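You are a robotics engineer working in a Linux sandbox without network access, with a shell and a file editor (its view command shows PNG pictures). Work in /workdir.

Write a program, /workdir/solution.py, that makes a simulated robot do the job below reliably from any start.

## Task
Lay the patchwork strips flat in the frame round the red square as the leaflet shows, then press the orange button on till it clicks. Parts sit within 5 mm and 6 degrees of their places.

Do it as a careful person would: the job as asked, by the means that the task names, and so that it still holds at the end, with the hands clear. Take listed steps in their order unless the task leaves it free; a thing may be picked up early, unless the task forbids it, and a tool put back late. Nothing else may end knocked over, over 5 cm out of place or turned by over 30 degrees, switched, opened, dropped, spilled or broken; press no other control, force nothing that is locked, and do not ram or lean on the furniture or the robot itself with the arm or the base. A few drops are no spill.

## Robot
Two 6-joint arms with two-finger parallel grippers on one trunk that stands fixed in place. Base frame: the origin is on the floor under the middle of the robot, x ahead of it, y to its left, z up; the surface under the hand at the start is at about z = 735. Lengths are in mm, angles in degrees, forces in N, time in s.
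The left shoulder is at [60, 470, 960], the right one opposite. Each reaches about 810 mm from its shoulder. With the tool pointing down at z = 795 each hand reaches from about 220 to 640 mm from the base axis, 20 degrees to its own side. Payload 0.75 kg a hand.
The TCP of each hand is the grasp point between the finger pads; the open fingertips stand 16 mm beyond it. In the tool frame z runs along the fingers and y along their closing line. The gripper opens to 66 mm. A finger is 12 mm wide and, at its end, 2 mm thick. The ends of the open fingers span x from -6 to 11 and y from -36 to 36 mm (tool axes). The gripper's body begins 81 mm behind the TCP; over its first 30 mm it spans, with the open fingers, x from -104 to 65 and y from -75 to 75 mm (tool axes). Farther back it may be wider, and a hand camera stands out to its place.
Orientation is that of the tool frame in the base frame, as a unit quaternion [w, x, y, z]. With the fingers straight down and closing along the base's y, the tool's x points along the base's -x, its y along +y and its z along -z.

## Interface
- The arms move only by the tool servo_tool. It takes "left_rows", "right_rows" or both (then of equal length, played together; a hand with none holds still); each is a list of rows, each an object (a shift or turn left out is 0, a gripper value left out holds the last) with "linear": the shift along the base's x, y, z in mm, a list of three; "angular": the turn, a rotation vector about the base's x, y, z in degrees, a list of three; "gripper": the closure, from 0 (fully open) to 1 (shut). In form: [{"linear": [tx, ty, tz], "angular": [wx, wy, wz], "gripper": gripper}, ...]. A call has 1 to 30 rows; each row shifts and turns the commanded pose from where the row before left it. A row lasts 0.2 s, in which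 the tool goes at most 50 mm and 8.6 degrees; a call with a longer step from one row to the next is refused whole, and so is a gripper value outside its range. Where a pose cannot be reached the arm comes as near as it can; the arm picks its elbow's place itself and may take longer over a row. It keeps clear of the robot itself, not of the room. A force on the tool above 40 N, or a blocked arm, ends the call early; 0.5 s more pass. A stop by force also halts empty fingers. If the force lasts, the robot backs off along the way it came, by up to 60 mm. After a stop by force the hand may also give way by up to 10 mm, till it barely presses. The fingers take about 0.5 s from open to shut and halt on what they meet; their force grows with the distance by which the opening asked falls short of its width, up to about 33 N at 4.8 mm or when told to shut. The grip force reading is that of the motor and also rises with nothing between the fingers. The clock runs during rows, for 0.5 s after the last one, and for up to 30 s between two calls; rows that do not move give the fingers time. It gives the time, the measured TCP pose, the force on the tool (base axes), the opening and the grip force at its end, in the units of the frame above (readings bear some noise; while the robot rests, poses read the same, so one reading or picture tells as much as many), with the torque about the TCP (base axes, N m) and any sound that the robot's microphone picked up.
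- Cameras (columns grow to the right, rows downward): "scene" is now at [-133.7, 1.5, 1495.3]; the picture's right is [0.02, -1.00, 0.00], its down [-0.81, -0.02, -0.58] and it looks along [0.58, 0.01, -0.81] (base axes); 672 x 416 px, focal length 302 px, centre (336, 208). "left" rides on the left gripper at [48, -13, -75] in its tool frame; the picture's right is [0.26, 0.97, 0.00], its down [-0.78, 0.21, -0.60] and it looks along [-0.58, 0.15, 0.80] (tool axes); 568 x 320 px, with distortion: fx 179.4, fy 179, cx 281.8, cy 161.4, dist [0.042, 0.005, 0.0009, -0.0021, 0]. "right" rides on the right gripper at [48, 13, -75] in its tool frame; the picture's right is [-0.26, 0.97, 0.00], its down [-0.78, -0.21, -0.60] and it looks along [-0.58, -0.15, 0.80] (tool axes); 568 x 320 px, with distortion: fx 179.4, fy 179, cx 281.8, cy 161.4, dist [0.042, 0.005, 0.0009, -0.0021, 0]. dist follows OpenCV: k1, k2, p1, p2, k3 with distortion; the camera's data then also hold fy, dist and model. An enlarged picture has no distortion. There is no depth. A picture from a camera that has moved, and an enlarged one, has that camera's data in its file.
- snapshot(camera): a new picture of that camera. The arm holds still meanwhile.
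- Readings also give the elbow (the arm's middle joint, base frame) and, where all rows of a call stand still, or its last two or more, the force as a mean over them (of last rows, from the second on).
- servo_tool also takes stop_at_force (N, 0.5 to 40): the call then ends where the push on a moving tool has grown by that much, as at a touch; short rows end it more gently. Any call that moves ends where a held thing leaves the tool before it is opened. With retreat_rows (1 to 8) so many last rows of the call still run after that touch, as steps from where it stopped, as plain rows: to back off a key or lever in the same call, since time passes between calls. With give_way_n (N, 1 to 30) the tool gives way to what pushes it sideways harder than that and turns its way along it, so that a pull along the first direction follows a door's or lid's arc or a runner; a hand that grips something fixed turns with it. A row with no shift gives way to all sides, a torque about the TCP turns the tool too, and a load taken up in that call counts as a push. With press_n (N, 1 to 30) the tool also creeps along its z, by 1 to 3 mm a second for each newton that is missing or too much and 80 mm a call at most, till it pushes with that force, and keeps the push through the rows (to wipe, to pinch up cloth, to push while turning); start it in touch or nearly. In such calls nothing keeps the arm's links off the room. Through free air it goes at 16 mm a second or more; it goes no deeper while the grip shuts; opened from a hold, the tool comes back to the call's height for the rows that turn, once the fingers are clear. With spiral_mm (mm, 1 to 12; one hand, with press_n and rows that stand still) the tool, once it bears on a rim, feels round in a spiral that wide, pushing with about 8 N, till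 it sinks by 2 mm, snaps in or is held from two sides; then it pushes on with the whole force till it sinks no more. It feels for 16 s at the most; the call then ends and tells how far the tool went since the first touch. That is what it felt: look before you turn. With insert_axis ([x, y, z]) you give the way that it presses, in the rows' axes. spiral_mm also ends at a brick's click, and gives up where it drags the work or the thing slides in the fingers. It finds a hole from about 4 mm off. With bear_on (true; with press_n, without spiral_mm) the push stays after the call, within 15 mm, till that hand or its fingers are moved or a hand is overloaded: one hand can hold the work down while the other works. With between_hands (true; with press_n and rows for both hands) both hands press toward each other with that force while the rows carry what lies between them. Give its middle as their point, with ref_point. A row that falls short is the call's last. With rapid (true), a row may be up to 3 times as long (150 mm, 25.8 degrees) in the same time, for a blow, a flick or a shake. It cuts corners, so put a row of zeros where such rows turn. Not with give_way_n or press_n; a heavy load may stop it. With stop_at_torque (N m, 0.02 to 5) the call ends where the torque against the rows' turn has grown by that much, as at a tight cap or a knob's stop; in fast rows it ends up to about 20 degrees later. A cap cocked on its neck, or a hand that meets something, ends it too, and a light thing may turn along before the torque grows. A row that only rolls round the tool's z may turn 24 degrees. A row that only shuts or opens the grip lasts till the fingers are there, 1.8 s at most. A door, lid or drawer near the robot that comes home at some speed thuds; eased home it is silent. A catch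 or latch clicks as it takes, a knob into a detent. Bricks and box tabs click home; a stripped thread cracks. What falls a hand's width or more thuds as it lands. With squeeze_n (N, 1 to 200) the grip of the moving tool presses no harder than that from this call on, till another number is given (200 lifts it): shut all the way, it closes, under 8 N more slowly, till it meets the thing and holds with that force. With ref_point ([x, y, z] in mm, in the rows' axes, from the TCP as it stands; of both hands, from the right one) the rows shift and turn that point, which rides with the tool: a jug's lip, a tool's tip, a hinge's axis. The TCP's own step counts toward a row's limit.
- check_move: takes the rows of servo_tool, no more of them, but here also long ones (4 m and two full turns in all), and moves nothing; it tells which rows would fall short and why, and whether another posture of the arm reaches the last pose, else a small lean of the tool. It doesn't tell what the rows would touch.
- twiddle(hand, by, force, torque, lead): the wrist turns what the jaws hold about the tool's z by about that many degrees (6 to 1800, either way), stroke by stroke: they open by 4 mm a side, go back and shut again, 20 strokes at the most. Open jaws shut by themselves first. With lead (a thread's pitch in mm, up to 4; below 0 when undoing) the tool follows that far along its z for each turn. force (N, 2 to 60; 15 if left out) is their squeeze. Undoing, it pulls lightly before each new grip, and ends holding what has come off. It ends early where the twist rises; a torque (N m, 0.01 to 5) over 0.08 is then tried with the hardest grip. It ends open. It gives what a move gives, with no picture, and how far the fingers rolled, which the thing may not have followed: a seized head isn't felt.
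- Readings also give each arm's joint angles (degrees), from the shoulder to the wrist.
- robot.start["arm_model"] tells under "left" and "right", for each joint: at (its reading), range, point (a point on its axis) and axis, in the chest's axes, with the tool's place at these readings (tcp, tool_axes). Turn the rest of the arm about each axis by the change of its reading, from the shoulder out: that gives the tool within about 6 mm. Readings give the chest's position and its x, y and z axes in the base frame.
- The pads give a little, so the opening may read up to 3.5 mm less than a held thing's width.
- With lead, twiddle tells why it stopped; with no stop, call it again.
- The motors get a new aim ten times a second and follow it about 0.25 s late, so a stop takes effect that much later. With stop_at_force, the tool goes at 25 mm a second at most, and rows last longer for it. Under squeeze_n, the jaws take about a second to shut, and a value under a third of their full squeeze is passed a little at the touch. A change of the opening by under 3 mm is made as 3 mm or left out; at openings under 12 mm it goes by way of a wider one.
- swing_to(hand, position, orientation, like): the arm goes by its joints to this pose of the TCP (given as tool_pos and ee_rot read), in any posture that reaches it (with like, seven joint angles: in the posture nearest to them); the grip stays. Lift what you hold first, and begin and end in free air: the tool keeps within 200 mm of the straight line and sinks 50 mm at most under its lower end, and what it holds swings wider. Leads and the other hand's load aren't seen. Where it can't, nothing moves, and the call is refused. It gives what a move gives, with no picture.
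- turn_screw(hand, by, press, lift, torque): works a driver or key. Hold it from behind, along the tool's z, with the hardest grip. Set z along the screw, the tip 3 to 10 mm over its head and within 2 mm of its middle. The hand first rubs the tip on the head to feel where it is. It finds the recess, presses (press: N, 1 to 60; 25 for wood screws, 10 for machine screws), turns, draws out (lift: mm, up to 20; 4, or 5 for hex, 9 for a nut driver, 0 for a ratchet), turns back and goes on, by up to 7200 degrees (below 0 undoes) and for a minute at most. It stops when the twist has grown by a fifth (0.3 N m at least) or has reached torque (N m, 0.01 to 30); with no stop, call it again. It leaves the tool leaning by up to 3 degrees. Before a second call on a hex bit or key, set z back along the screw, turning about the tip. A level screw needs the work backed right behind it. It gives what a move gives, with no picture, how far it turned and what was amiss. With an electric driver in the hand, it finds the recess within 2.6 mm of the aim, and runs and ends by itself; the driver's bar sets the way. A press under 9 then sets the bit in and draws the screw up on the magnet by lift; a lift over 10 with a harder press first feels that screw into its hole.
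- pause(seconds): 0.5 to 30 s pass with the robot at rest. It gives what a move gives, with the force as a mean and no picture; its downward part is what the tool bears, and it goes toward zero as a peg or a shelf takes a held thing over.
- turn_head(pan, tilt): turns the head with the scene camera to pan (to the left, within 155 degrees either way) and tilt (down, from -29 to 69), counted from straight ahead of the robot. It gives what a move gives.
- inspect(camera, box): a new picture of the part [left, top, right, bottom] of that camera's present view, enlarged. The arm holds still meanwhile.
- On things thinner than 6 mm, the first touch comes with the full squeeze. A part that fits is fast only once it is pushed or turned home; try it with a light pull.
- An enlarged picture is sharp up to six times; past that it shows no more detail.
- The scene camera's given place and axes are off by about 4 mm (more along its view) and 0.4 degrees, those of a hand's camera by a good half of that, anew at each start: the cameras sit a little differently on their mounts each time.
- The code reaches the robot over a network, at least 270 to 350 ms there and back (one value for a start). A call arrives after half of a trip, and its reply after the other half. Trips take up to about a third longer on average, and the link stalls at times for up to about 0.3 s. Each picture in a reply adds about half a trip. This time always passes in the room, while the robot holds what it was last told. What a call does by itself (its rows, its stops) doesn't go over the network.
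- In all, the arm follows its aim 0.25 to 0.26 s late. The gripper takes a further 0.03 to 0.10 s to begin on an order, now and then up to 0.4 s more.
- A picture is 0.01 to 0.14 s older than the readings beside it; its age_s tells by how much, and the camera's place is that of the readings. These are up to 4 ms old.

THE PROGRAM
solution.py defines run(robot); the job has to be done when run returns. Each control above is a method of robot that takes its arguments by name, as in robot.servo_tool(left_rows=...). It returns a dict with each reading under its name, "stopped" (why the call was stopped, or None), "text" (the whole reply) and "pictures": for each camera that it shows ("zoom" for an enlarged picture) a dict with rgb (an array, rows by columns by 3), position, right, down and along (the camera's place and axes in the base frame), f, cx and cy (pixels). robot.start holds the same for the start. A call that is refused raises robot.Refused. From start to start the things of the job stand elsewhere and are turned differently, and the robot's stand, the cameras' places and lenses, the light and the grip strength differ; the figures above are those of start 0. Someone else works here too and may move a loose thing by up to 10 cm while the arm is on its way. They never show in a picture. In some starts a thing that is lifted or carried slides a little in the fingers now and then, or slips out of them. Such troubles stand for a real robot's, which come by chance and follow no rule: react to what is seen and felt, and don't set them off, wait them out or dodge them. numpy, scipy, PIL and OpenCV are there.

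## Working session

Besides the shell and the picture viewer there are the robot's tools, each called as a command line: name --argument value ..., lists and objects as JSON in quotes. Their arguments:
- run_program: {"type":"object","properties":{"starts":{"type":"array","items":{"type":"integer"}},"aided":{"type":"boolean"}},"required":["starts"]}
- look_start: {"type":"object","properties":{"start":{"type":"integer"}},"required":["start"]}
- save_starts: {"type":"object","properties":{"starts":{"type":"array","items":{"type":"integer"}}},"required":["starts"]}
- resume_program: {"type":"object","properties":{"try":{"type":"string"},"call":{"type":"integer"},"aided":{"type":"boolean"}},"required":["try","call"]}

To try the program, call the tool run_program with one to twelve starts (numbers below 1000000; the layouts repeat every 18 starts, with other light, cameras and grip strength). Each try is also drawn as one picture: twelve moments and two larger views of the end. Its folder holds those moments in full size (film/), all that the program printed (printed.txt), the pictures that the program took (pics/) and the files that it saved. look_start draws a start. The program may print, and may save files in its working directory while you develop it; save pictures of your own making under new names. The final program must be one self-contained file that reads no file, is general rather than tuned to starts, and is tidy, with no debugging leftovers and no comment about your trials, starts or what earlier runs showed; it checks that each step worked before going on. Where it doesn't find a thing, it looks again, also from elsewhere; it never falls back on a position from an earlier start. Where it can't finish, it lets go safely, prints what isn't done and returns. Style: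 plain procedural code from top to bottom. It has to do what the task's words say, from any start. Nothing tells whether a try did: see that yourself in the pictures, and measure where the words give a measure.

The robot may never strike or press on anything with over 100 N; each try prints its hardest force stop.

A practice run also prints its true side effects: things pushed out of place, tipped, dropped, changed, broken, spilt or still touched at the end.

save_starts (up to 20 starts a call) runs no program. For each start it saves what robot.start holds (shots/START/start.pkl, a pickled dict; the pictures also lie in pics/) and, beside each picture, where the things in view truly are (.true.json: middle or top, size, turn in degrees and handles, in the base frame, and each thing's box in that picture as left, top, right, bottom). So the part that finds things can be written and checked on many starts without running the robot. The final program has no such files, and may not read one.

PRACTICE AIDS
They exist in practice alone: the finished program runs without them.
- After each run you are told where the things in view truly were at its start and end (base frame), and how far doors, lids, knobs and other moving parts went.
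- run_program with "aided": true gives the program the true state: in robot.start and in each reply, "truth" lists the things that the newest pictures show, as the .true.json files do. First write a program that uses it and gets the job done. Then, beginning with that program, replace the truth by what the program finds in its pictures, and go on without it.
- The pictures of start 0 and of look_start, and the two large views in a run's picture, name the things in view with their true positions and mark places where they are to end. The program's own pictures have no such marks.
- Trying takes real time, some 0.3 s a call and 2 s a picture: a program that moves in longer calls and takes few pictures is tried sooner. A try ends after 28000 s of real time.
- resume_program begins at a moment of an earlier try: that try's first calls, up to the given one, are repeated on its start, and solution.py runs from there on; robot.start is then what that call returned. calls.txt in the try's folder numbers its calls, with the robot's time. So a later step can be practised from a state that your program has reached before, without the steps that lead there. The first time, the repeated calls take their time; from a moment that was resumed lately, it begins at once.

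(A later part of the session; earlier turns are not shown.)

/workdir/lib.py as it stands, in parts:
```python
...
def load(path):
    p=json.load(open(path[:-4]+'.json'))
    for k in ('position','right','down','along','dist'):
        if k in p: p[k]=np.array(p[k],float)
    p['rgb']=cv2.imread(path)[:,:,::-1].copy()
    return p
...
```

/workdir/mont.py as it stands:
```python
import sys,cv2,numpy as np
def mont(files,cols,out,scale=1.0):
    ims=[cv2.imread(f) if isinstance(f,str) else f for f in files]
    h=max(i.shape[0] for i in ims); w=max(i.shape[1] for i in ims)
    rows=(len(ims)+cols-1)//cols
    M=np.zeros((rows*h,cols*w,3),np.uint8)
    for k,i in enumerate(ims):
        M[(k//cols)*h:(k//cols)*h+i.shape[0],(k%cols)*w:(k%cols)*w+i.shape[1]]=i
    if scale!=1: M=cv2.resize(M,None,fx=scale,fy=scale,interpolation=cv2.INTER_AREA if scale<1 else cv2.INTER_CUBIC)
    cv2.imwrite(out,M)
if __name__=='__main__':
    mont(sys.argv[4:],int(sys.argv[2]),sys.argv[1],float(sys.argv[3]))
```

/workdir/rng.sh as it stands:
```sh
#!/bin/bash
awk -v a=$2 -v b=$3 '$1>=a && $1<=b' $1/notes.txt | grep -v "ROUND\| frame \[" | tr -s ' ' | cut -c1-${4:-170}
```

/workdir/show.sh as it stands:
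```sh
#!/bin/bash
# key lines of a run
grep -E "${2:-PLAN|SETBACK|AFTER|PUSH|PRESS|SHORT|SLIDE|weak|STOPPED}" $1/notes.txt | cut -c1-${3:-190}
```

View /tmp/o.png

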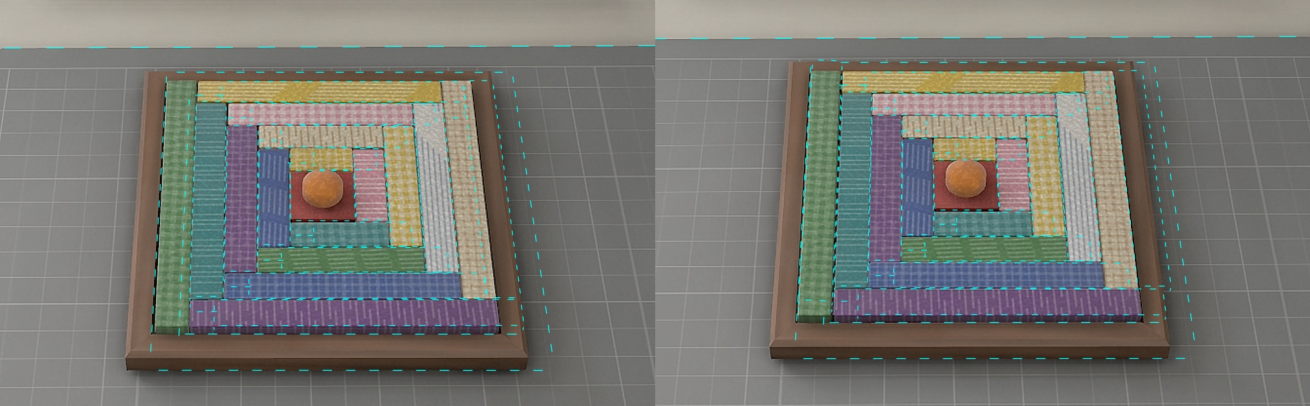

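```bash
cd /workdir && for s in 1 2 3 4 5 6 8 9 10 11; do echo -n "$s: "; grep -E "^[0-9]+ +frame \[" runs/024_start$s/notes.txt | awk '{print $NF}' | sort -n | awk '{a[NR]=$1} END{print NR, a[1],a[2],a[3],a[4],a[5],a[int(NR*.1)],a[int(NR*.5)],a[NR]}'; done; ./rng.sh runs/024_start4 100 175 150 | grep -v "miss\|line"
```

```text
1: 90 0.62 0.63 0.63 0.63 0.66 0.66 0.72 0.88
2: 124 0.36 0.38 0.64 0.64 0.64 0.66 0.7 0.88
3: 97 0.63 0.65 0.66 0.67 0.67 0.68 0.72 0.91
4: 119 0.42 0.42 0.43 0.43 0.43 0.44 0.47 0.74
5: 124 0.52 0.61 0.63 0.64 0.64 0.67 0.77 0.88
6: 93 0.68 0.7 0.7 0.7 0.7 0.71 0.75 0.92
8: 48 0.19 0.26 0.66 0.66 0.66 0.66 0.71 0.74
9: 106 0.26 0.66 0.67 0.68 0.68 0.69 0.71 0.85
10: 146 0.12 0.47 0.47 0.48 0.48 0.69 0.72 0.91
11: 97 0.78 0.78 0.79 0.8 0.8 0.81 0.87 0.95
102 look [-0.9 -0.1 -0.3 -0. -0.3 -0.2] marks 0.54/54 fing 0.46/21
105 slid [ 5.2 -1.4 2.5 0.5 -1. -0.5] [8.3 5.3 0.8]
107 travel 25 0.0
111 PLAN red square right frame cost -0.11 direct -0.11 grip [4.6 0. 7. ] slant 0 roll 0 [419.2 -3.4]
111 travel 12 0.0
114 look [ 0.3 -0.8 -0.6 0.7 0.3 0. ] marks 0.75/264 fing 0.65/17 piece 0.96/20 0.76/31 g 0 [0.84, 0.88] [-0.1 0.1 0. 0. 0. 0.4] ERR [ 0.8 -0.6 0. ] y
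117 look [-0. -0.2 0.1 0. 0. 0.1] marks 0.76/218 fing 0.67/15 piece 0.95/20 0.74/26 g 0 [0.83, 0.88] [ 0. -0.1 0. 0. 0. -0.3] ERR [ 0.8 -0.7 0. ] yaw 
120 shut 38.6 depth 11.01
121 travel 13 0.0
124 look [-1.2 1.8 0.7 -0.4 0.6 -1.1] marks 0.70/121 fing 0.93/15 piece 0.94/13 0.66/14 g 1 [0.35, 0.79] [-0.2 -0.5 -5. 1.8 -0.1 0. ] ERR [0.4 0.7 0.1
128 look [ 0.2 0.3 -0.2 -0.1 -0. -0.1] marks 0.69/109 fing 0.94/15 piece 0.92/10 0.79/14 g 0 [0.85, 0.86] [-0.1 -0.3 -0.4 0. 0. 0.1] ERR [-0. 0. -0.7]
132 > over think [ 1.3 1.5 24.6] true [ 0.9 -14. 25. ] yaw -0.6 tilt 1 F [-1. -1.1 -1.1]
134 > on think [ 1.1 1.1 21.6] true [ -0.2 -15. 22. ] yaw -0.6 tilt 0 F [10. 12.1 3.4]
139 look [-0.3 -0.2 -0. -0. -0. 0. ] marks 0.69/110 fing 0.91/15 piece 0.90/11 0.85/12 g 0 [0.87, 0.88] [-0. -0.1 -0.2 0. 0.1 0.1] ERR [ 0.6 0.3 -0. ]
141 > over think [ 1. 2.4 27.9] true [ 0.9 -13. 28. ] yaw -0.6 tilt 1 F [0.4 0.1 1. ]
143 > on think [-0.2 1. 23.7] true [ -0.1 -15. 24. ] yaw -0.6 tilt 0 F [-7. -6.7 0.1]
149 look [ 0.1 -0. -0. 0. 0.1 -0. ] marks 0.70/111 fing 0.91/15 piece 0.87/11 0.80/14 g 0 [0.83, 0.83] [ 0. 0.1 -0. 0.1 0.1 0.1] ERR [ 0.3 0.2 -0.6] y
152 > over think [ 1.4 0.1 26.1] true [ 0.8 -16. 27. ] yaw -0.6 tilt 1 F [10. 11.6 -1.5]
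154 > on think [-0.2 -1.4 21.5] true [ -1.2 -18. 22. ] yaw -0.6 tilt 0 F [ 0.8 1. -2. ]
159 look [ 0. 0.4 0.1 -0. -0. -0.1] marks 0.70/112 fing 0.93/15 piece 0.90/11 0.85/11 g 0 [0.87, 0.81] [-0. -0. -0.1 0. 0.1 0. ] ERR [ 0.3 0.6 -0.4] y
162 > over think [ 2.6 2.9 25.3] true [ 1.9 -14. 26. ] yaw -0.6 tilt 1 F [ 8.8 10.6 -1. ]
164 > on think [ 1.9 1.7 21.2] true [ 0.8 -15. 22. ] yaw -0.6 tilt 0 F [10. 12.1 2.4]
169 look [ 0. -0.2 -0. -0. -0. 0.1] marks 0.70/111 fing 0.91/15 piece 0.90/11 0.89/11 g 0 [0.89, 0.77] [-0. 0. -0. 0. -0. 0.] ERR [ 0.3 -0. -1.2] yaw 
170 > over think [-0.9 1.1 27.6] true [ -2.2 -15. 28. ] yaw -0.6 tilt 1 F [10.2 11.3 -1.7]
172 > on think [-2.1 -1.4 21.2] true [ -3.2 -18. 22. ] yaw -0.6 tilt 0 F [-1.6 -2.1 -2.4]
```

```bash
cd /workdir && ./show.sh runs/024_start8 "PLAN|SETBACK|SLIDE|PUSH|SHORT" 130 | tr -s ' ' | tail -16; echo; ./show.sh runs/024_start9 "PLAN|SETBACK|SLIDE|PUSH|SHORT" 130 | tr -s ' ' | tail -28 | head -12; echo;  ./show.sh runs/024_start5 "PLAN|SETBACK|SLIDE|PUSH|SHORT|weak|slid" 130 | tr -s ' ' | awk '$1>700' | head -24
```

```text
239 PLAN teal 60 mm strip left mat cost 4.38 direct inf grip [4.6 0. 7. ] slant 0 roll 0 [463. 484.4]
259 PLAN teal 60 mm strip left frame cost 0.02 direct 0.02 grip [ 6.1 0. 14. ] slant 0 roll 0 [387.7 -25.6]
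290 PLAN blue 80 mm strip left frame cost 0.91 direct 0.91 grip [20.8 0. 28. ] slant 0 roll 0 [418.3 14. ]
323 PLAN cream 80 mm strip right frame cost 0.05 direct 0.05 grip [ 6.1 0. 14. ] slant 0 roll 0 [467.9 -16.9]
354 PLAN yellow 100 mm strip left mat cost 4.98 direct inf grip [ -4.6 180. 7. ] slant 0 roll 0 [380. 371.5]
375 PLAN yellow 100 mm strip left mat cost 4.83 direct inf grip [4.6 0. 7. ] slant 0 roll 0 [380. 371.5]
395 PLAN yellow 100 mm strip left mat cost 4.83 direct inf grip [4.6 0. 7. ] slant 0 roll 0 [380. 371.5]
415 PLAN yellow 100 mm strip left mat cost 4.82 direct inf grip [4.6 0. 7. ] slant 0 roll 0 [380. 371.5]
435 PLAN yellow 100 mm strip left mat cost 4.82 direct inf grip [4.6 0. 7. ] slant 0 roll 0 [380. 371.5]
455 PLAN yellow 100 mm strip left mat cost 4.82 direct inf grip [4.6 0. 7. ] slant 0 roll 0 [380. 371.5]
475 PLAN yellow 100 mm strip left mat cost 4.81 direct inf grip [4.6 0. 7. ] slant 0 roll 0 [380. 371.5]
495 PLAN yellow 100 mm strip left mat cost 4.81 direct inf grip [4.6 0. 7. ] slant 0 roll 0 [380. 371.5]
515 PLAN yellow 100 mm strip left mat cost 4.81 direct inf grip [4.6 0. 7. ] slant 0 roll 0 [380. 371.5]
535 PLAN yellow 100 mm strip left mat cost 4.81 direct inf grip [4.6 0. 7. ] slant 0 roll 0 [380. 371.5]
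556 PLAN yellow 100 mm strip left mat cost 4.81 direct inf grip [4.6 0. 7. ] slant 0 roll 0 [380. 371.5]
576 PLAN yellow 100 mm strip left mat cost 4.81 direct inf grip [4.6 0. 7. ] slant 0 roll 0 [380. 371.5]

674 SHORT ['arm can: row 2 (row 2: joint 6 at its end (1 is at the shoulder); short by 9.0 mm and 1.0 degrees)']
675 SHORT ['arm can: row 2 (row 2: joint 6 at its end (1 is at the shoulder); short by 9.0 mm and 1.0 degrees)']
676 SHORT ['arm can: row 2 (row 2: joint 6 at its end (1 is at the shoulder); short by 9.0 mm and 1.0 degrees)']
676 SETBACK the hand does not get where it should
685 PLAN purple 120 mm strip right frame cost 1.75 direct 1.75 grip [-25.9 0. -21. ] slant 0 roll 0 [461.8 37.2]
719 PLAN pink 120 mm strip left frame cost 1.68 direct 1.68 grip [32.8 0. 28. ] slant 0 roll 0 [531.3 -13.6]
754 PLAN white 140 mm strip right frame cost -0.03 direct -0.03 grip [4.6 0. 7. ] slant 0 roll 0 [470.5 -82.9]
783 PLAN blue 140 mm strip left mat cost 4.66 direct inf grip [-21.9 180. 35. ] slant 0 roll 0 [505.4 158.2]
803 PLAN blue 140 mm strip left frame cost 0.02 direct 0.02 grip [ -6.1 180. 14. ] slant 0 roll 0 [391.2 -22.1]
834 PLAN teal 160 mm strip left frame cost 0.6 direct 0.6 grip [-20.8 180. 28. ] slant 0 roll 0 [462.1 57.1]
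863 PLAN yellow 160 mm strip right frame cost 1.55 direct 1.55 grip [32.8 0. 28. ] slant 0 roll 0 [551.3 -13.9]
873 SHORT ['arm can: row 27 (row 27: joint 2 at its end (1 is at the shoulder); short by 12.0 mm and 3.0 degrees)']

731 SLIDE 37.6
741 slid [-9.4 6.5 2.2 0.1 1. -0. ] [-11.1 -5.9 2.2]
747 weak red square 0.72 0.73
747 weak yellow 40 mm strip 0.33 0.38
747 weak teal 60 mm strip 0.14 0.91
747 weak cream 80 mm strip 0.13 0.4
747 weak green 100 mm strip 0.13 0.49
747 weak pink 120 mm strip 0.41 1.28
747 weak blue 140 mm strip 0.17 0.62
747 weak yellow 160 mm strip 0.34 0.4
747 weak purple 180 mm strip 0.14 0.36
747 PLAN cream 80 mm strip right mat cost 3.93 direct inf grip [-28.6 180. 7. ] slant 0 roll 0 [ 458.4 -227.3]
756 SETBACK the cream 80 mm strip is not in the fingers
761 weak teal 60 mm strip 0.27 0.29
761 PUSH purple 180 mm strip 0 [ 3.9 -0.6 0.7 4.1]
780 weak red square 0.78 0.93
780 PUSH blue 140 mm strip 0 [ 0.5 0.1 -0. 0. ]
789 SETBACK the hand has come down on something
795 weak red square 0.81 0.8
795 PUSH blue 140 mm strip 0 [ 0.7 0.1 -0.1 0. ]
804 SETBACK the hand has come down on something
809 weak red square 0.81 0.8
809 PUSH blue 140 mm strip 0 [ 0.7 0.1 -0.1 0. ]
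821 SETBACK the hand has come down on something
```

```bash
cd /workdir && ./rng.sh runs/024_start5 742 761 150 | grep -v "miss\|travel\|weak"; grep "^747 .*frame\|^761 .*frame" runs/024_start5/notes.txt | cut -c1-100; echo; ./show.sh runs/024_start9 "PLAN|SETBACK|SLIDE|PUSH|SHORT" 150 | tr -s ' ' | sed 's/(1 is at the shoulder)//; s/arm can: row [0-9]* //' | awk '{k=$2 $3 $4 $5 $6} k!=p{print} {p=k}' | head -70
```

```text
747 found purple 180 mm strip [359.1 -62.7 758.9] False 0.89 [0.9 1. 1.2] 
747 found blue 140 mm strip [380.4 -62.9 756. ] True 0.9 [1.3] ERR [-0.3 0.7 0. ] yaw -0.8 tilt 0/0
747 found pink 120 mm strip [520.2 -55.2 756. ] True 0.7 [0.8 0.9 1.1] ERR [ 0.5 -1.5 0. ] yaw -0.3 tilt 0/0
747 found green 100 mm strip [400.6 -62.6 756. ] True 0.86 [1.2] ERR [-0.1 0.1 0. ] yaw -0.1 tilt 0/0
747 found teal 60 mm strip [420.3 -62.2 756. ] True 0.87 [1.3] ERR [-0.4 0.5 0. ] yaw -2.2 tilt 0/0
747 found cream 80 mm strip [487. -53.8 772. ] True 0.64 [1.] ERR [-12.7 -0.1 16. ] yaw -0.6 tilt 0/0
747 PLAN cream 80 mm strip right mat cost 3.93 direct inf grip [-28.6 180. 7. ] slant 0 roll 0 [ 458.4 -227.3]
750 look [-1.1 -0. -0.1 0.1 0.4 0.1] marks 0.60/211 fing 0.73/15 piece 0.14/17 0.61/24 g 0 [0.42, 0.49] [-0.2 -0.2 0. 0. 0. 0.1] ERR [-20.8 0.2 16. ] 
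753 look [ 0.5 -0.3 -0.5 -0.2 -0. 0.1] marks 0.59/194 fing 0.59/20 piece 0.14/18 0.57/27 g 0 [0.4, 0.45] [0.2 0.1 0. 0. 0. 0.3] ERR [-20.6 0.3 16. ] y
755 shut 0.0 depth 10.43
756 SETBACK the cream 80 mm strip is not in the fingers
761 found cream 80 mm strip [500.6 -54.2 756. ] True 0.82 [0.6 0.6 1. ] ERR [-6.9 -0.1 0. ] yaw -0.4 tilt 0/0
761 PUSH purple 180 mm strip 0 [ 3.9 -0.6 0.7 4.1]
761 STAND right [352.2 -61.8 775. -0.7 0. 0. ] 0.0
747     frame [-3.   3.9  0.1] 0.52
747 ROUND frame [459.5 -53.2] -0.69 re40(0.6 -0.1 -0.5d)![-1. -0.  0.] ye40(-0.3 -0.1 -0.4d) pi60(-0
761     frame [-7.4  0.1 -0. ] 0.74
761 ROUND frame [452.1 -53. ] -0.72 re40(-0.4 -0.2 -0.3d) ye40(-1.0 -0.1 -0.5d) pi60(-1.6 -0.1 0.0d)

33 PLAN red square right mat cost 3.96 direct inf grip [ -4.6 180. 7. ] slant 0 roll 0 [ 463.7 -194.4]
56 PLAN yellow 40 mm strip left mat cost 3.97 direct inf grip [ -4.6 180. 7. ] slant 0 roll 0 [457.1 167.9]
76 PLAN pink 120 mm strip left mat cost 5.25 direct inf grip [4.6 0. 7. ] slant 0 roll 0 [592. 349.]
96 SLIDE -111.29
113 SLIDE -72.04
127 PLAN red square right frame cost 0.1 direct 0.1 grip [ 6.1 0. 14. ] slant 0 roll 0 [460.7 -14.3]
160 PLAN yellow 40 mm strip left frame cost 0.52 direct 0.52 grip [-16.8 180. 28. ] slant 0 roll 0 [490.5 -15. ]
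192 PLAN pink 60 mm strip right frame cost 0.02 direct 0.02 grip [4.6 0. 7. ] slant 0 roll 0 [470.2 -44.8]
223 PUSH pink 60 mm strip 0 [ 4.2 -0.1 0.8 0. ]
265 PUSH yellow 40 mm strip 0 [ 5.8 -2.8 3.8 -0. ]
285 PLAN teal 60 mm strip left frame cost 0.44 direct 0.44 grip [-12.2 0. -14. ] slant 0 roll 0 [430. -21.9]
315 PLAN blue 80 mm strip left mat cost 8.04 direct inf grip [19.5 0. 21. ] slant -16 roll 0 [543. 154.4]
365 PLAN cream 80 mm strip right frame cost 0.52 direct 0.52 grip [20.8 0. 28. ] slant 0 roll 0 [511.3 -13.5]
397 PLAN yellow 100 mm strip left frame cost 3.56 direct 3.56 grip [ 42.5 180. -42. ] slant 0 roll 0 [470.7 -63.1]
427 PLAN green 100 mm strip right mat cost 3.84 direct inf grip [4.6 0. 7. ] slant 0 roll 0 [ 518.7 -200.7]
475 PLAN purple 120 mm strip right frame cost 1.2 direct 1.2 grip [-20.8 180. 28. ] slant 0 roll 0 [461.8 37.2]
485 SHORT ['(row 3: joint 6 at its end ; short by 10.0 mm and 5.0 degrees)']
488 SHORT ['(row 2: joint 6 at its end ; short by 9.0 mm and 1.0 degrees)']
492 SETBACK the hand does not get where it should
501 PLAN purple 120 mm strip right frame cost 1.31 direct 1.31 grip [-20.8 180. 28. ] slant 0 roll 0 [461.8 37.2]
511 SHORT ['(row 3: joint 6 at its end ; short by 7.0 mm and 5.0 degrees)']
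514 SHORT ['(row 2: joint 6 at its end ; short by 9.0 mm and 1.0 degrees)']
518 SETBACK the hand does not get where it should
527 PLAN purple 120 mm strip right frame cost 1.3 direct 1.3 grip [-20.8 180. 28. ] slant 0 roll 0 [461.8 37.2]
537 SHORT ['(row 3: joint 6 at its end ; short by 14.0 mm and 6.0 degrees)']
541 SHORT ['(row 2: joint 6 at its end ; short by 9.0 mm and 1.0 degrees)']
544 SETBACK the hand does not get where it should
553 PLAN purple 120 mm strip right frame cost 1.33 direct 1.33 grip [-20.8 180. 28. ] slant 0 roll 0 [461.8 37.2]
563 SHORT ['(row 2: joint 6 at its end ; short by 30.0 mm and 2.0 degrees)']
570 SETBACK the hand does not get where it should
579 PLAN purple 120 mm strip right frame cost 1.42 direct 1.42 grip [-20.8 180. 28. ] slant 0 roll 0 [461.8 37.2]
590 SHORT ['(row 2: joint 6 at its end ; short by 32.0 mm and 1.0 degrees)']
597 SETBACK the hand does not get where it should
606 PLAN purple 120 mm strip right frame cost 1.4 direct 1.4 grip [-20.8 180. 28. ] slant 0 roll 0 [461.8 37.2]
617 SHORT ['(row 2: joint 6 at its end ; short by 34.0 mm and 3.0 degrees)']
624 SETBACK the hand does not get where it should
633 PLAN purple 120 mm strip right frame cost 1.43 direct 1.43 grip [-20.8 180. 28. ] slant 0 roll 0 [461.8 37.2]
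643 SHORT ['(row 2: joint 6 at its end ; short by 32.0 mm and 3.0 degrees)']
650 SETBACK the hand does not get where it should
659 PLAN purple 120 mm strip right frame cost 1.58 direct 1.58 grip [-20.8 180. 28. ] slant 0 roll 0 [461.8 37.2]
669 SHORT ['(row 1: joint 6 at its end ; short by 3.0 mm and 3.0 degrees)']
672 SHORT ['(row 2: joint 6 at its end ; short by 9.0 mm and 1.0 degrees)']
676 SETBACK the hand does not get where it should
685 PLAN purple 120 mm strip right frame cost 1.75 direct 1.75 grip [-25.9 0. -21. ] slant 0 roll 0 [461.8 37.2]
719 PLAN pink 120 mm strip left frame cost 1.68 direct 1.68 grip [32.8 0. 28. ] slant 0 roll 0 [531.3 -13.6]
754 PLAN white 140 mm strip right frame cost -0.03 direct -0.03 grip [4.6 0. 7. ] slant 0 roll 0 [470.5 -82.9]
783 PLAN blue 140 mm strip left mat cost 4.66 direct inf grip [-21.9 180. 35. ] slant 0 roll 0 [505.4 158.2]
834 PLAN teal 160 mm strip left frame cost 0.6 direct 0.6 grip [-20.8 180. 28. ] slant 0 roll 0 [462.1 57.1]
863 PLAN yellow 160 mm strip right frame cost 1.55 direct 1.55 grip [32.8 0. 28. ] slant 0 roll 0 [551.3 -13.9]
873 SHORT ['(row 27: joint 2 at its end ; short by 12.0 mm and 3.0 degrees)']
880 SETBACK the hand does not get where it should
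890 PLAN yellow 160 mm strip right frame cost 1.56 direct 1.56 grip [32.8 0. 28. ] slant 0 roll 0 [551.3 -13.7]
908 SETBACK the hand does not get where it should
918 PLAN yellow 160 mm strip right frame cost 1.58 direct 1.58 grip [32.8 0. 28. ] slant 0 roll 0 [551.4 -13.7]
952 PLAN cream 180 mm strip left mat cost 11.39 direct inf grip [ -4.6 180. 7. ] slant 0 roll 0 [547.1 281.9]
```

```bash
cd /workdir && ./show.sh runs/024_start9 "PLAN" 150 | tr -s ' ' | tail -12 | head -4; ./rng.sh runs/024_start9 96 127 120 | grep -v "travel"; grep -E "^(113|127) .*frame" runs/024_start9/notes.txt | cut -c1-80;  ./rng.sh runs/024_start9 869 881 120;  ./rng.sh runs/024_start9 899 908 120; python3 -c "
import pickle
s=pickle.load(open('shots/0/start.pkl','rb')); print([j['range'] for j in s['arm_model']['left']['joints']] if 'joints' in s['arm_model']['left'] else s['arm_model']['left'])"
```

```text
952 PLAN cream 180 mm strip left mat cost 11.39 direct inf grip [ -4.6 180. 7. ] slant 0 roll 0 [547.1 281.9]
972 PLAN cream 180 mm strip left mat cost 11.05 direct inf grip [ -4.6 180. 7. ] slant 0 roll 0 [547.1 281.9]
992 PLAN cream 180 mm strip left mat cost 11.34 direct inf grip [ -4.6 180. 7. ] slant 0 roll 0 [547.1 281.9]
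1012 PLAN cream 180 mm strip left mat cost 11.34 direct inf grip [ -4.6 180. 7. ] slant 0 roll 0 [547.1 281.9]
96 found pink 120 mm strip [591.8 348. 749. ] True 0.84 [1.2] ERR [-3.6 -0.6 0. ] yaw 0.4 tilt 0/0
96 SLIDE -111.29
96 STAND right [ 351. -13.5 766.4 -179.7 18. 0. ] 0.38
99 look [ 0.4 0.1 -0.2 0.6 -0.2 -0.3] marks 0.63/51 fing 0.50/19
100 miss [-0.8 -0.9 -7.3 -0.4 0.2 0.1] -1.6
101 miss [-0.6 -0.6 -1.7 -0.1 0.2 0.1] -2.0
103 look [ 0.4 0.5 -0.1 0.1 0.2 0.1] marks 0.61/43 fing 0.50/16
104 miss [-0.5 -0.8 -2.1 -0.1 0.1 -0.1] 0.5
105 miss [-0.4 -0.7 -0.4 -0.3 0.1 0.2] -0.8
106 slid [-4.8 0.5 -1.9 -0.1 -0.5 0.1] [-1.3 -2.6 -1.8]
107 miss [-1.9 -2.1 0.4 -0.8 -0.1 -0.1] -1.9
108 miss [ 1.5 2.3 3.6 0. -0.1 -0.1] -1.0
113 SLIDE -72.04
113 STAND right [ 352.2 -13.4 766.6 -179.9 12. 0. ] 0.12
116 look [ 0.4 0.1 -0.3 -0.1 -0.1 0.2] marks 0.69/53 fing 0.59/24
117 miss [ 1.1 0.5 0.7 0.1 0. -0. ] 0.3
119 look [-0.2 -0.1 0. 0.1 0.1 -0. ] marks 0.69/58 fing 0.53/20
120 miss [-1. 0.1 1.1 0.1 0. -0.2] 0.5
121 slid [ 7.5 -0.3 3.8 0.8 -1.3 -0.4] [9.1 8.1 1.5]
122 miss [ 0.5 0.1 1.9 0. -0. -0. ] -1.4
123 miss [ 1.1 1.8 0.6 0.1 -0.1 -0.1] -2.3
127 PLAN red square right frame cost 0.1 direct 0.1 grip [ 6.1 0. 14. ] slant 0 roll 0 [460.7 -14.3]
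113     frame [-0.1  0.7 -0.1] 0.71
113 ROUND frame [523.1 -13. ] 0.13 
127     frame [ 9.6 -1.3 -0.7] 0.73
127 ROUND frame [460.7 -14.3] -0.65 
127 PLAN red square right frame cost 0.1 direct 0.1 grip [ 6.1  0.  14. ] slant 
869 look [-0.3 0.3 0.1 0.1 0. 0. ] marks 0.80/31 fing 0.92/9 piece 0.95/32 0.81/54 g 0 [0.87, 0.92] [-0.1 -0. 0. 0. 0. 0
870 miss [ 0.1 1.1 -0.2 0.2 -0.1 -0.1] 0.0
871 shut 18.5 depth 7.1
872 miss [-0.1 0.5 -2.3 0.1 0. -0.2] -1.2
872 travel 27 0.37
873 SHORT ['arm can: row 27 (row 27: joint 2 at its end (1 is at the shoulder); short by 12.0 mm and 3.0 degrees)']
875 look [-0.3 0.6 -0.2 -0.6 0.9 0.2] marks 0.79/281 fing 0.64/21 piece 0.89/22 0.77/49 g 0 [0.81, 0.81] [-0. -0.1 0.1 -
876 miss [ 1.7 -1.7 -10.5 -0.4 0.3 -0.7] 9.8
877 miss [-2.6 -1.1 -9.9 -0.4 0.8 -0.2] 3.2
878 miss [ -2.3 -0. -10.1 -0.3 0.5 0.2] 3.6
879 miss [ -3.8 -0.6 -10. -0.5 0.8 0.2] -0.1
880 miss [-3.2 -0.2 -8.3 -0.5 0.6 0.3] -0.3
880 SETBACK the hand does not get where it should
881 miss [ -3.1 -2.6 -16.6 -0.9 1.1 0. ] -3.0
881 travel 27 0.0
899 miss [ 2. 1. -2.8 0. -0. -0.1] -2.4
899 travel 27 0.31
903 look [-0.6 0.1 -0.5 -0.1 0.6 0. ] marks 0.78/264 fing 0.59/22 piece 0.84/22 0.74/49 g 0 [0.77, 0.78] [-0.1 0. -0.2 -
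904 miss [ 0.2 -0.7 -10.4 -0.5 1.1 -0.1] 11.4
905 miss [-1.3 -1.1 -9.9 -0.5 0.7 -0. ] 2.9
906 miss [ -1.6 -1.1 -10.2 -0.6 0.5 0.4] 3.9
907 miss [ -1.4 -0.8 -10.2 -0.4 0.7 -0.2] 2.9
908 miss [-2.3 -1. -8.2 -0.5 0.6 0.3] -0.3
908 SETBACK the hand does not get where it should
{'at': [52.36, 19.3, 0.0, 77.19, 0.04, 84.33, 52.25], 'range': [[-175.0, 175.0], [-104.0, 70.0], [0.0, 0.0], [2.0, 178.0], [-175.0, 175.0], [-105.0, 126.0], [-175.0, 175.0]], 'point': [[60.0, 470.0, -48.0], [60.0, 470.0, 0.0], [60.0, 470.0, 0.0], [154.9, 347.0, 263.4], [276.2, 189.6, 240.8], [336.9, 110.9, 229.5], [335.9, 112.1, 124.8]], 'axis': [[0.0, 0.0, -1.0], [0.7919, 0.6107, 0.0], [0.0, 0.0, 0.0], [0.7919, 0.6107, 0.0], [-0.6067, 0.7868, 0.1132], [0.7919, 0.6107, -0.0006], [0.0093, -0.011, 0.9999]], 'slides': [False, False, False, False, False, False, False], 'tcp': [335.1, 113.1, 29.8], 'tool_axes': [[-1.0, 0.0011, 0.0085], [0.0012, 0.9999, 0.011], [-0.0085, 0.011, -0.9999]]}
```

```bash
cd /workdir && python3 - <<'E'
import pickle,numpy as np
for run,a,b in (('024_start9',873,882),('024_start9',928,945)):
    for e in pickle.load(open(f'runs/{run}/log.pkl','rb')):
        if a<=e['n']<=b and e['name']=='servo_tool':
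            o=e['out']; r=np.cumsum([x['linear'] for x in e['kw']['right_rows']],0); print(e['n'],o['right_tool_pos'],o['right_contact_force'],o['right_joint angles'],r[-2].round(1),r[-1].round(1))
E
```

```text
873 [553.5, -52.2, 822.4] [-27.0, -17.4, 5.6] [32.7, 68.6, 0.0, 24.4, 25.9, 75.6, 113.6] [ 70.5 253.9  -8.4] [ 70.5 253.9  -8.4]
876 [556.2, -45.0, 782.8] [-17.1, -13.5, 9.8] [33.6, 66.4, 0.0, 36.9, 27.1, 61.2, 112.6] [  2.4  11.9 -15. ] [  1.    8.9 -29.1]
877 [551.9, -44.4, 783.4] [-7.2, -6.7, 3.2] [33.8, 66.0, 0.0, 37.6, 27.3, 61.6, 112.3] [-1.1  4.3 24.3] [-1.7  1.7 10.4]
878 [552.2, -43.3, 783.2] [9.9, 5.1, 3.6] [33.9, 66.0, 0.0, 37.6, 27.3, 61.3, 112.0] [ 5.9  2.6 23.1] [1.4 0.6 5.2]
879 [550.7, -43.9, 783.3] [-9.7, -6.4, -0.1] [33.9, 65.9, 0.0, 37.7, 27.2, 61.6, 112.2] [ 4.8  1.2 20.8] [1.  0.6 5.2]
880 [551.3, -43.5, 785.0] [-1.1, -0.2, -0.3] [33.9, 65.9, 0.0, 37.4, 27.1, 61.9, 112.1] [ 5.5  0.5 19.2] [ 0.5 -1.   1.2]
881 [548.2, -46.1, 794.7] [17.0, 12.1, -3.0] [33.9, 64.9, 0.0, 37.2, 26.4, 64.1, 113.4] [ 3.   1.9 40.7] [-0.8 -0.3 23. ]
882 [481.1, -294.6, 814.5] [2.4, 1.1, -4.0] [32.5, 42.9, 0.0, 77.2, -23.5, 79.3, -53.4] [ -67.5 -251.2    9.5] [ -67.5 -251.2    9.5]
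928 [555.4, -42.6, 811.2] [-24.3, -16.2, 4.3] [33.7, 68.9, 0.0, 25.9, 25.2, 71.5, 117.2] [ 68.6 254.6  -8.8] [ 68.6 254.6  -8.8]Traceback (most recent call last):
  File "<stdin>", line 5, in <module>
IndexError: index -2 is out of bounds for axis 0 with size 1
```

```bash
cd /workdir && ./show.sh runs/024_start2 "PLAN|SETBACK|AFTER|SLIDE|PUSH|SHORT" 130 | tr -s ' ' | sed 's/ mm strip//' | head -50; cd runs/024_start2; python3 ../../mont.py /tmp/o.png 4 .5 $(ls round*.jpg | sed -n '5,20p')
```

```text
33 PLAN red square right mat cost 3.63 direct inf grip [ -0. -90. 7.] slant 0 roll 0 [ 404.1 -208. ]
53 PLAN yellow 40 left mat cost 3.95 direct inf grip [4.6 0. 7. ] slant 0 roll 0 [470.5 151.1]
74 PLAN pink 60 right mat cost 3.82 direct inf grip [4.6 0. 7. ] slant 0 roll 0 [ 569.1 -204.7]
94 PLAN pink 120 left mat cost 3.98 direct inf grip [4.6 0. 7. ] slant 0 roll 0 [351.2 206.6]
114 SLIDE -93.48
129 PLAN red square right frame cost -0.11 direct -0.11 grip [4.6 0. 7. ] slant 0 roll 0 [423.8 -20.8]
177 AFTER red square True [-0. -0.2 0.6 0. ] 0.8
182 PLAN yellow 40 left frame cost 0.22 direct 0.22 grip [15.5 0. 21. ] slant 0 roll 0 [452.3 -22.4]
206 AFTER yellow 40 True [-0.9 -0.2 0.3 0. ] 0.87
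211 PLAN pink 60 right frame cost -0.03 direct -0.03 grip [ -4.6 180. 7. ] slant 0 roll 0 [431.7 -52. ]
237 AFTER pink 60 True [-0.3 1.4 -1.3 0. ] 0.93
242 PLAN teal 60 left frame cost 0.02 direct 0.02 grip [ 6.1 0. 14. ] slant 0 roll 0 [392.4 -30.5]
269 AFTER teal 60 True [ 2. -0.3 0.4 -0. ] 0.82
274 PLAN blue 80 left mat cost 8.03 direct inf grip [ -4.6 180. 7. ] slant -16 roll 0 [560.6 364.2]
295 PLAN blue 80 left frame cost 0.0 direct 0.0 grip [ -4.6 180. 7. ] slant 0 roll 0 [424.6 8.5]
321 AFTER blue 80 True [-0.4 1. -0.9 0. ] 0.92
326 PLAN cream 80 right frame cost 0.11 direct 0.11 grip [ 6.1 0. 14. ] slant 0 roll 0 [474. -22.7]
354 AFTER cream 80 True [-0.8 1. -1. 0. ] 0.87
359 PLAN yellow 100 left frame cost 1.39 direct 1.39 grip [32.8 0. 28. ] slant 0 roll 0 [433. -71.9]
372 SETBACK the frame is not where it was
383 PLAN yellow 100 left mat cost 5.53 direct inf grip [4.6 0. 7. ] slant 0 roll 0 [389.1 85.6]
403 PLAN yellow 100 right frame cost 0.91 direct 0.91 grip [-20.8 180. 28. ] slant 0 roll 0 [ 442.4 -127.7]
435 AFTER yellow 100 False [ 8.9 -2.2 2.5 4.7] 0.85
440 PUSH yellow 100 0 [ 9.8 0.1 -0. 4.6]
454 AFTER yellow 100 False [-4.3 -3.3 3.4 3.2] 0.86
459 PLAN yellow 100 right mat cost 7.68 direct inf grip [31.5 0. 21. ] slant 16 roll 0 [ 577.3 -287. ]
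462 SETBACK the yellow 100 lies otherwise than it seemed
467 PLAN yellow 100 right mat cost 15.59 direct inf grip [-34.1 180. -21. ] slant 0 roll 90 [ 597.4 -264.4]
477 SETBACK the hand has come down on something
482 PUSH yellow 100 2 [-0.8 -2.8 3.1 4.6]
495 AFTER yellow 100 False [-2.8 1.2 -1. 3.7] 0.85
500 PLAN yellow 100 right mat cost 14.53 direct inf grip [-27.2 0. 28. ] slant 0 roll -90 [ 354.2 -436. ]
525 PLAN yellow 100 right frame cost -0.03 direct -0.03 grip [4.6 0. 7. ] slant 0 roll 0 [ 442.9 -124.6]
551 AFTER yellow 100 False [-3.5 -0.7 0.9 2.9] 0.85
556 PLAN yellow 100 right mat cost 6.9 direct inf grip [ 31. 0. -35.] slant 8 roll 0 [ 577.3 -287. ]
559 SETBACK the yellow 100 lies otherwise than it seemed
564 PLAN yellow 100 right mat cost 10.72 direct inf grip [ 29.9 180. 14. ] slant 0 roll -90 [ 603.9 -266.8]
585 PUSH cream 80 0 [ 7.2 -2.2 2.9 0. ]
598 AFTER cream 80 True [ 1.2 -0.5 0.9 -0. ] 0.47
603 PUSH blue 80 0 [ 5.7 -2. 2.8 0. ]
617 AFTER blue 80 True [ 0.9 -2. 2.1 0. ] 0.9
622 PLAN yellow 100 right frame cost -0.01 direct -0.01 grip [ -4.6 180. 7. ] slant 0 roll 0 [ 442.9 -124.6]
650 AFTER yellow 100 True [ 2.7 0.6 0. -0. ] 0.85
655 PLAN green 100 right frame cost -0.03 direct -0.03 grip [4.6 0. 7. ] slant 0 roll 0 [382.9 -84.4]
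681 AFTER green 100 True [-0.1 1.3 -1.3 0. ] 0.82
686 PLAN purple 120 right frame cost 0.02 direct 0.02 grip [ 6.1 0. 14. ] slant 0 roll 0 [433. -24.4]
714 AFTER purple 120 False [ 3.8 0.3 -0.2 0. ] 0.62
719 PUSH purple 120 0 [ 2. 0.6 -0.4 0. ]
735 AFTER purple 120 False [ 3.4 -0.8 0.9 3.4] 0.9
740 PLAN purple 120 right mat cost 15.19 direct inf grip [-43.5 180. 21. ] slant 0 roll -90 [ 530.1 -299.7]
```

View /tmp/o.png

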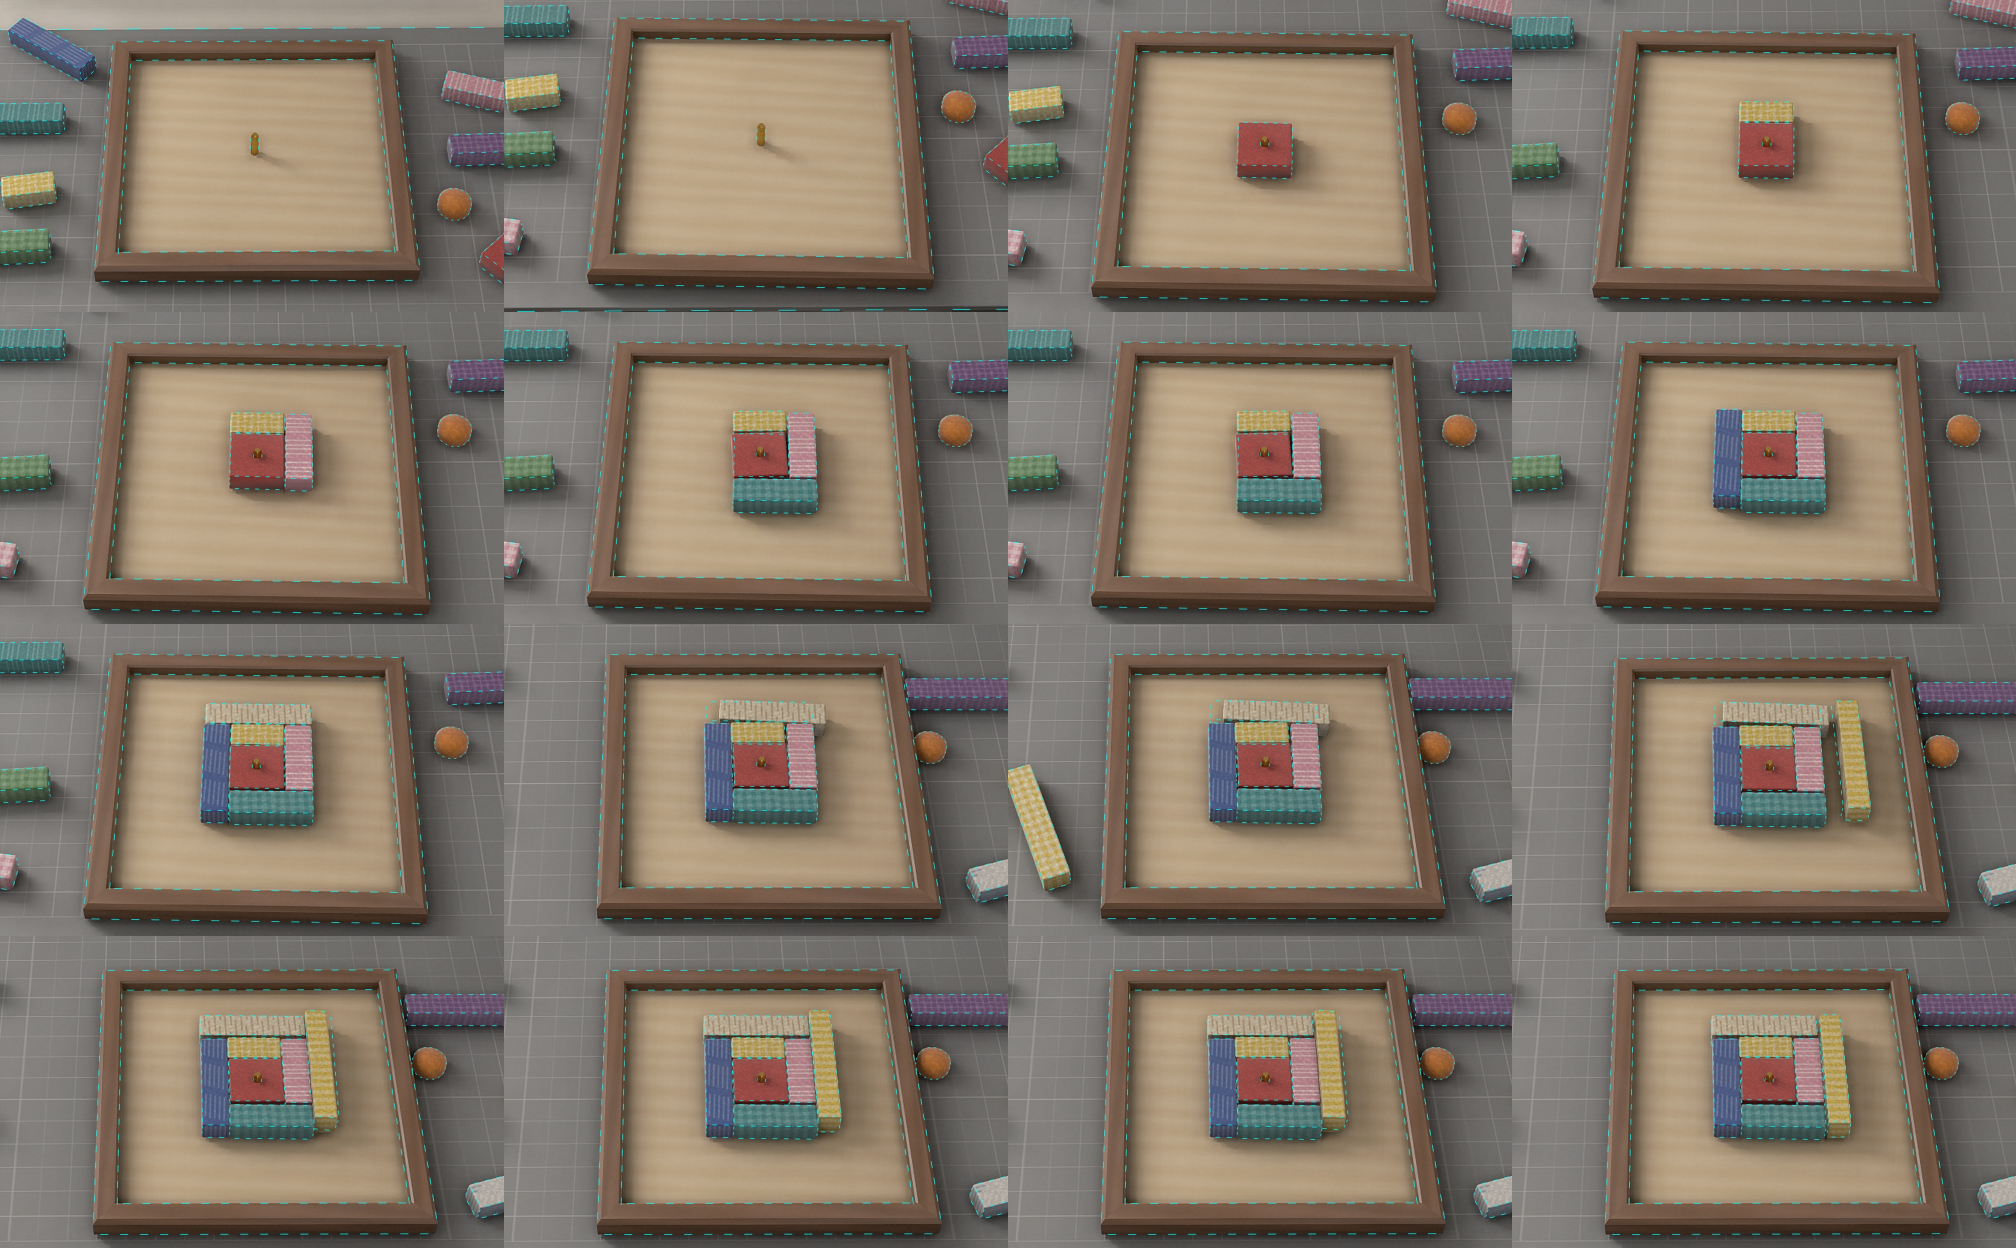

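```bash
cd /workdir && cat > lays.py <<'E'
import sys,re
tot=bad=0
for run in sys.argv[1:]:
    blk=[]
    for l in open(run+'/notes.txt'):
        l=re.sub(' +',' ',l.rstrip())
        if ' PLAN ' in l or ' PUSH ' in l: blk=[]
        blk.append(l)
        if ' AFTER ' in l and ' PLAN ' in blk[0] and 'strip' in l:
            tot+=1
            if 'False' in l:
                bad+=1; print(run[5:],re.sub(r' mm strip| frame cost \S+ direct| slant.*','',blk[0]))
                for b in blk:
                    if ' > ' in b or 'AFTER' in b or 'shut' in b: print('   ',re.sub(r' F \[.*','',b))
print(bad,'of',tot)
E
python3 lays.py runs/024_start* | cut -c1-120
```

```text
024_start1 679 PLAN green 200 left -0.03 grip [4.6 0. 7. ]
    687 shut 18.6 depth 7.15
    695 > low 10.0 think [ 0.3 7.1 11. ]
    696 > snug think [ 0.7 -0.9 9.2]
    697 > easy think [ 0.8 -0.7 8.1]
    698 > free
    702 AFTER green 200 mm strip False [-0.3 0.3 0.1 7. ] 0.93
024_start10 124 PLAN yellow 40 left 0.29 grip [15.5 0. 21. ]
    132 shut 18.5 depth 8.1
    140 > low 10.0 think [0.2 6.5 8.4] true [0.3 7. 8. ] yaw 0.1 tilt 1
    141 > snug think [-2.9 -0.4 7.6] true [-1.6 1. 7. ] yaw 0.1 tilt 1
    144 > easy think [-0.3 -0.6 8.4] true [0.4 1. 8. ] yaw -0.9 tilt 1
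    145 > free true [-2.7 7. 0. ] yaw 15.1 tilt 0
    149 AFTER yellow 40 mm strip False [ 8.7 -1.8 4.2 0. ] 0.65
024_start10 225 PLAN teal 60 left 0.05 grip [ -6.1 180. 14. ]
    234 shut 18.5 depth 7.12
    245 > low 8.1 think [0.3 5.5 9.8] true [ 1.3 5.8 10. ] yaw -0.8 tilt 0
    246 > snug think [-1.5 -0.1 6.3] true [-0.6 -0.2 7. ] yaw -0.8 tilt 1
    250 > easy think [-0.4 -0.3 6.6] true [0.4 0.8 7. ] yaw 0.2 tilt 0
    251 > free true [-0.7 3.8 0. ] yaw 4.2 tilt 0
    255 AFTER teal 60 mm strip False [ 6.2 -0.8 1.7 -0. ] 0.82
024_start10 542 PLAN pink 120 left 0.8 grip [-20.8 180. 28. ]
    550 shut 18.5 depth 7.07
    562 > low 8.9 think [-0.7 4.8 7.6] true [-0.4 5. 10. ] yaw -0.9 tilt 8
    563 > snug think [-0.7 -1.3 8.4] true [ 0.7 -2. 11. ] yaw 0.1 tilt 9
    564 > easy think [-1.2 -0.8 7.9] true [-0.3 -2. 10. ] yaw -0.9 tilt 9
    565 > free true [-0.3 0. 9. ] yaw 0.1 tilt 9
    569 AFTER pink 120 mm strip False [ 1.2 0.3 0.6 15.8] 0.87
024_start10 952 PLAN green 200 left -0.03 grip [ -4.6 180. 7. ]
    960 shut 18.5 depth 7.5
    968 > low 10.0 think [-0.7 7.2 11. ]
    969 > snug think [-0.4 -1.1 9.8]
    970 > easy think [-0.1 -0.4 8.5]
    971 > free
    975 AFTER green 200 mm strip False [ 1.1 -1.1 1.4 7.8] 0.89
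024_start11 690 PLAN green 200 left 0.65 grip [20.8 0. 28. ]
    698 shut 18.5 depth 6.1
    707 > low 10.0 think [ 0.4 6.7 10.2]
    708 > snug think [ 2.7 0.2 11.3]
    710 > easy think [1.1 0.5 9.6]
    711 > free
    715 AFTER green 200 mm strip False [ 0.9 1. -0.7 4.5] 0.91
024_start2 403 PLAN yellow 100 right 0.91 grip [-20.8 180. 28. ]
    415 shut 18.4 depth 7.71
    428 > low 9.8 think [ 0.6 5.5 11.2] true [-0.1 5. 13. ] yaw 0.1 tilt 6
    429 > snug think [1.7 1.7 8.9] true [ 0.9 1. 11. ] yaw -0.9 tilt 9
    430 > easy think [1.2 0.9 8.1] true [-0.1 1. 11. ] yaw -0.9 tilt 9
    431 > free true [-1.1 9. 3. ] yaw 0.1 tilt 73
    435 AFTER yellow 100 mm strip False [ 8.9 -2.2 2.5 4.7] 0.85
024_start2 525 PLAN yellow 100 right -0.03 grip [4.6 0. 7. ]
    533 shut 14.8 depth 6.92
    542 > low 8.9 think [-0.5 5.2 8.9] true [ 0. 3. 11.] yaw -0.0 tilt 91
    543 > snug think [-0.9 -0.8 8.2] true [ 0. -2. 10.] yaw -0.0 tilt 90
    546 > easy think [-0.9 -1. 7.7] true [ 0. -3. 9.] yaw -0.0 tilt 90
    547 > free true [ 0. -2. 2.] yaw 1.0 tilt 90
    551 AFTER yellow 100 mm strip False [-3.5 -0.7 0.9 2.9] 0.85
024_start2 686 PLAN purple 120 right 0.02 grip [ 6.1 0. 14. ]
    694 shut 18.4 depth 7.75
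    706 > low 9.3 think [ 0.1 6.4 12.6] true [ 1. 7. 14.] yaw -1.0 tilt 2
    707 > snug think [-2.1 0.7 12.6] true [-1. 1. 14.] yaw 0.0 tilt 2
    709 > easy think [-1.3 1. 7.9] true [-1. 2. 10.] yaw -1.0 tilt 8
    710 > free true [-0. 2. 9.] yaw -1.0 tilt 9
    714 AFTER purple 120 mm strip False [ 3.8 0.3 -0.2 0. ] 0.62
024_start6 194 PLAN blue 80 left 0.57 grip [ 8.8 0. 28. ]
    205 shut 18.4 depth 7.26
    215 > low 8.6 think [-0.8 7.1 7.1] true [0.2 6. 8. ] yaw 0.3 tilt 0
    216 > snug think [2.1 0.2 7. ] true [3.3 1.1 8. ] yaw 0.3 tilt 1
    221 > easy think [0.7 0.9 4.7] true [2.3 1.1 6. ] yaw 0.3 tilt 0
    222 > free true [1.3 3. 0. ] yaw 0.3 tilt 0
    226 AFTER blue 80 mm strip False [ 3.9 1.1 -1. 0. ] 0.86
024_start6 409 PLAN pink 120 left 1.28 grip [32.8 0. 28. ]
    417 shut 18.4 depth 6.39
    428 > low 9.0 think [-0.3 4.8 7.7] true [-0.5 5. 8. ] yaw 0.2 tilt 1
    429 > snug think [ 0.3 -2.4 9.1] true [-0.4 -2. 10. ] yaw 0.2 tilt 1
    430 > easy think [ 0.1 -2.3 7.8] true [-0.4 -2. 9. ] yaw 1.2 tilt 0
    431 > free true [-1.5 2. 0. ] yaw 3.2 tilt 0
    435 AFTER pink 120 mm strip False [ 3.9 -0.2 0.8 0. ] 0.85
024_start9 192 PLAN pink 60 right 0.02 grip [4.6 0. 7. ]
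    201 shut 18.5 depth 5.87
    209 > low 8.2 think [0.3 6.6 8.8] true [0.5 6.9 9. ] yaw -0.3 tilt 1
    210 > snug think [-1.3 -0.2 6.9] true [-0.4 -0.1 7. ] yaw -0.3 tilt 0
    213 > easy think [-0.6 -0.7 5.5] true [-0.4 0.9 6. ] yaw -0.3 tilt 1
    214 > free true [-1.4 2.9 0. ] yaw 2.7 tilt 0
    218 AFTER pink 60 mm strip False [3.8 0.2 0.3 0. ] 0.93
12 of 125
```

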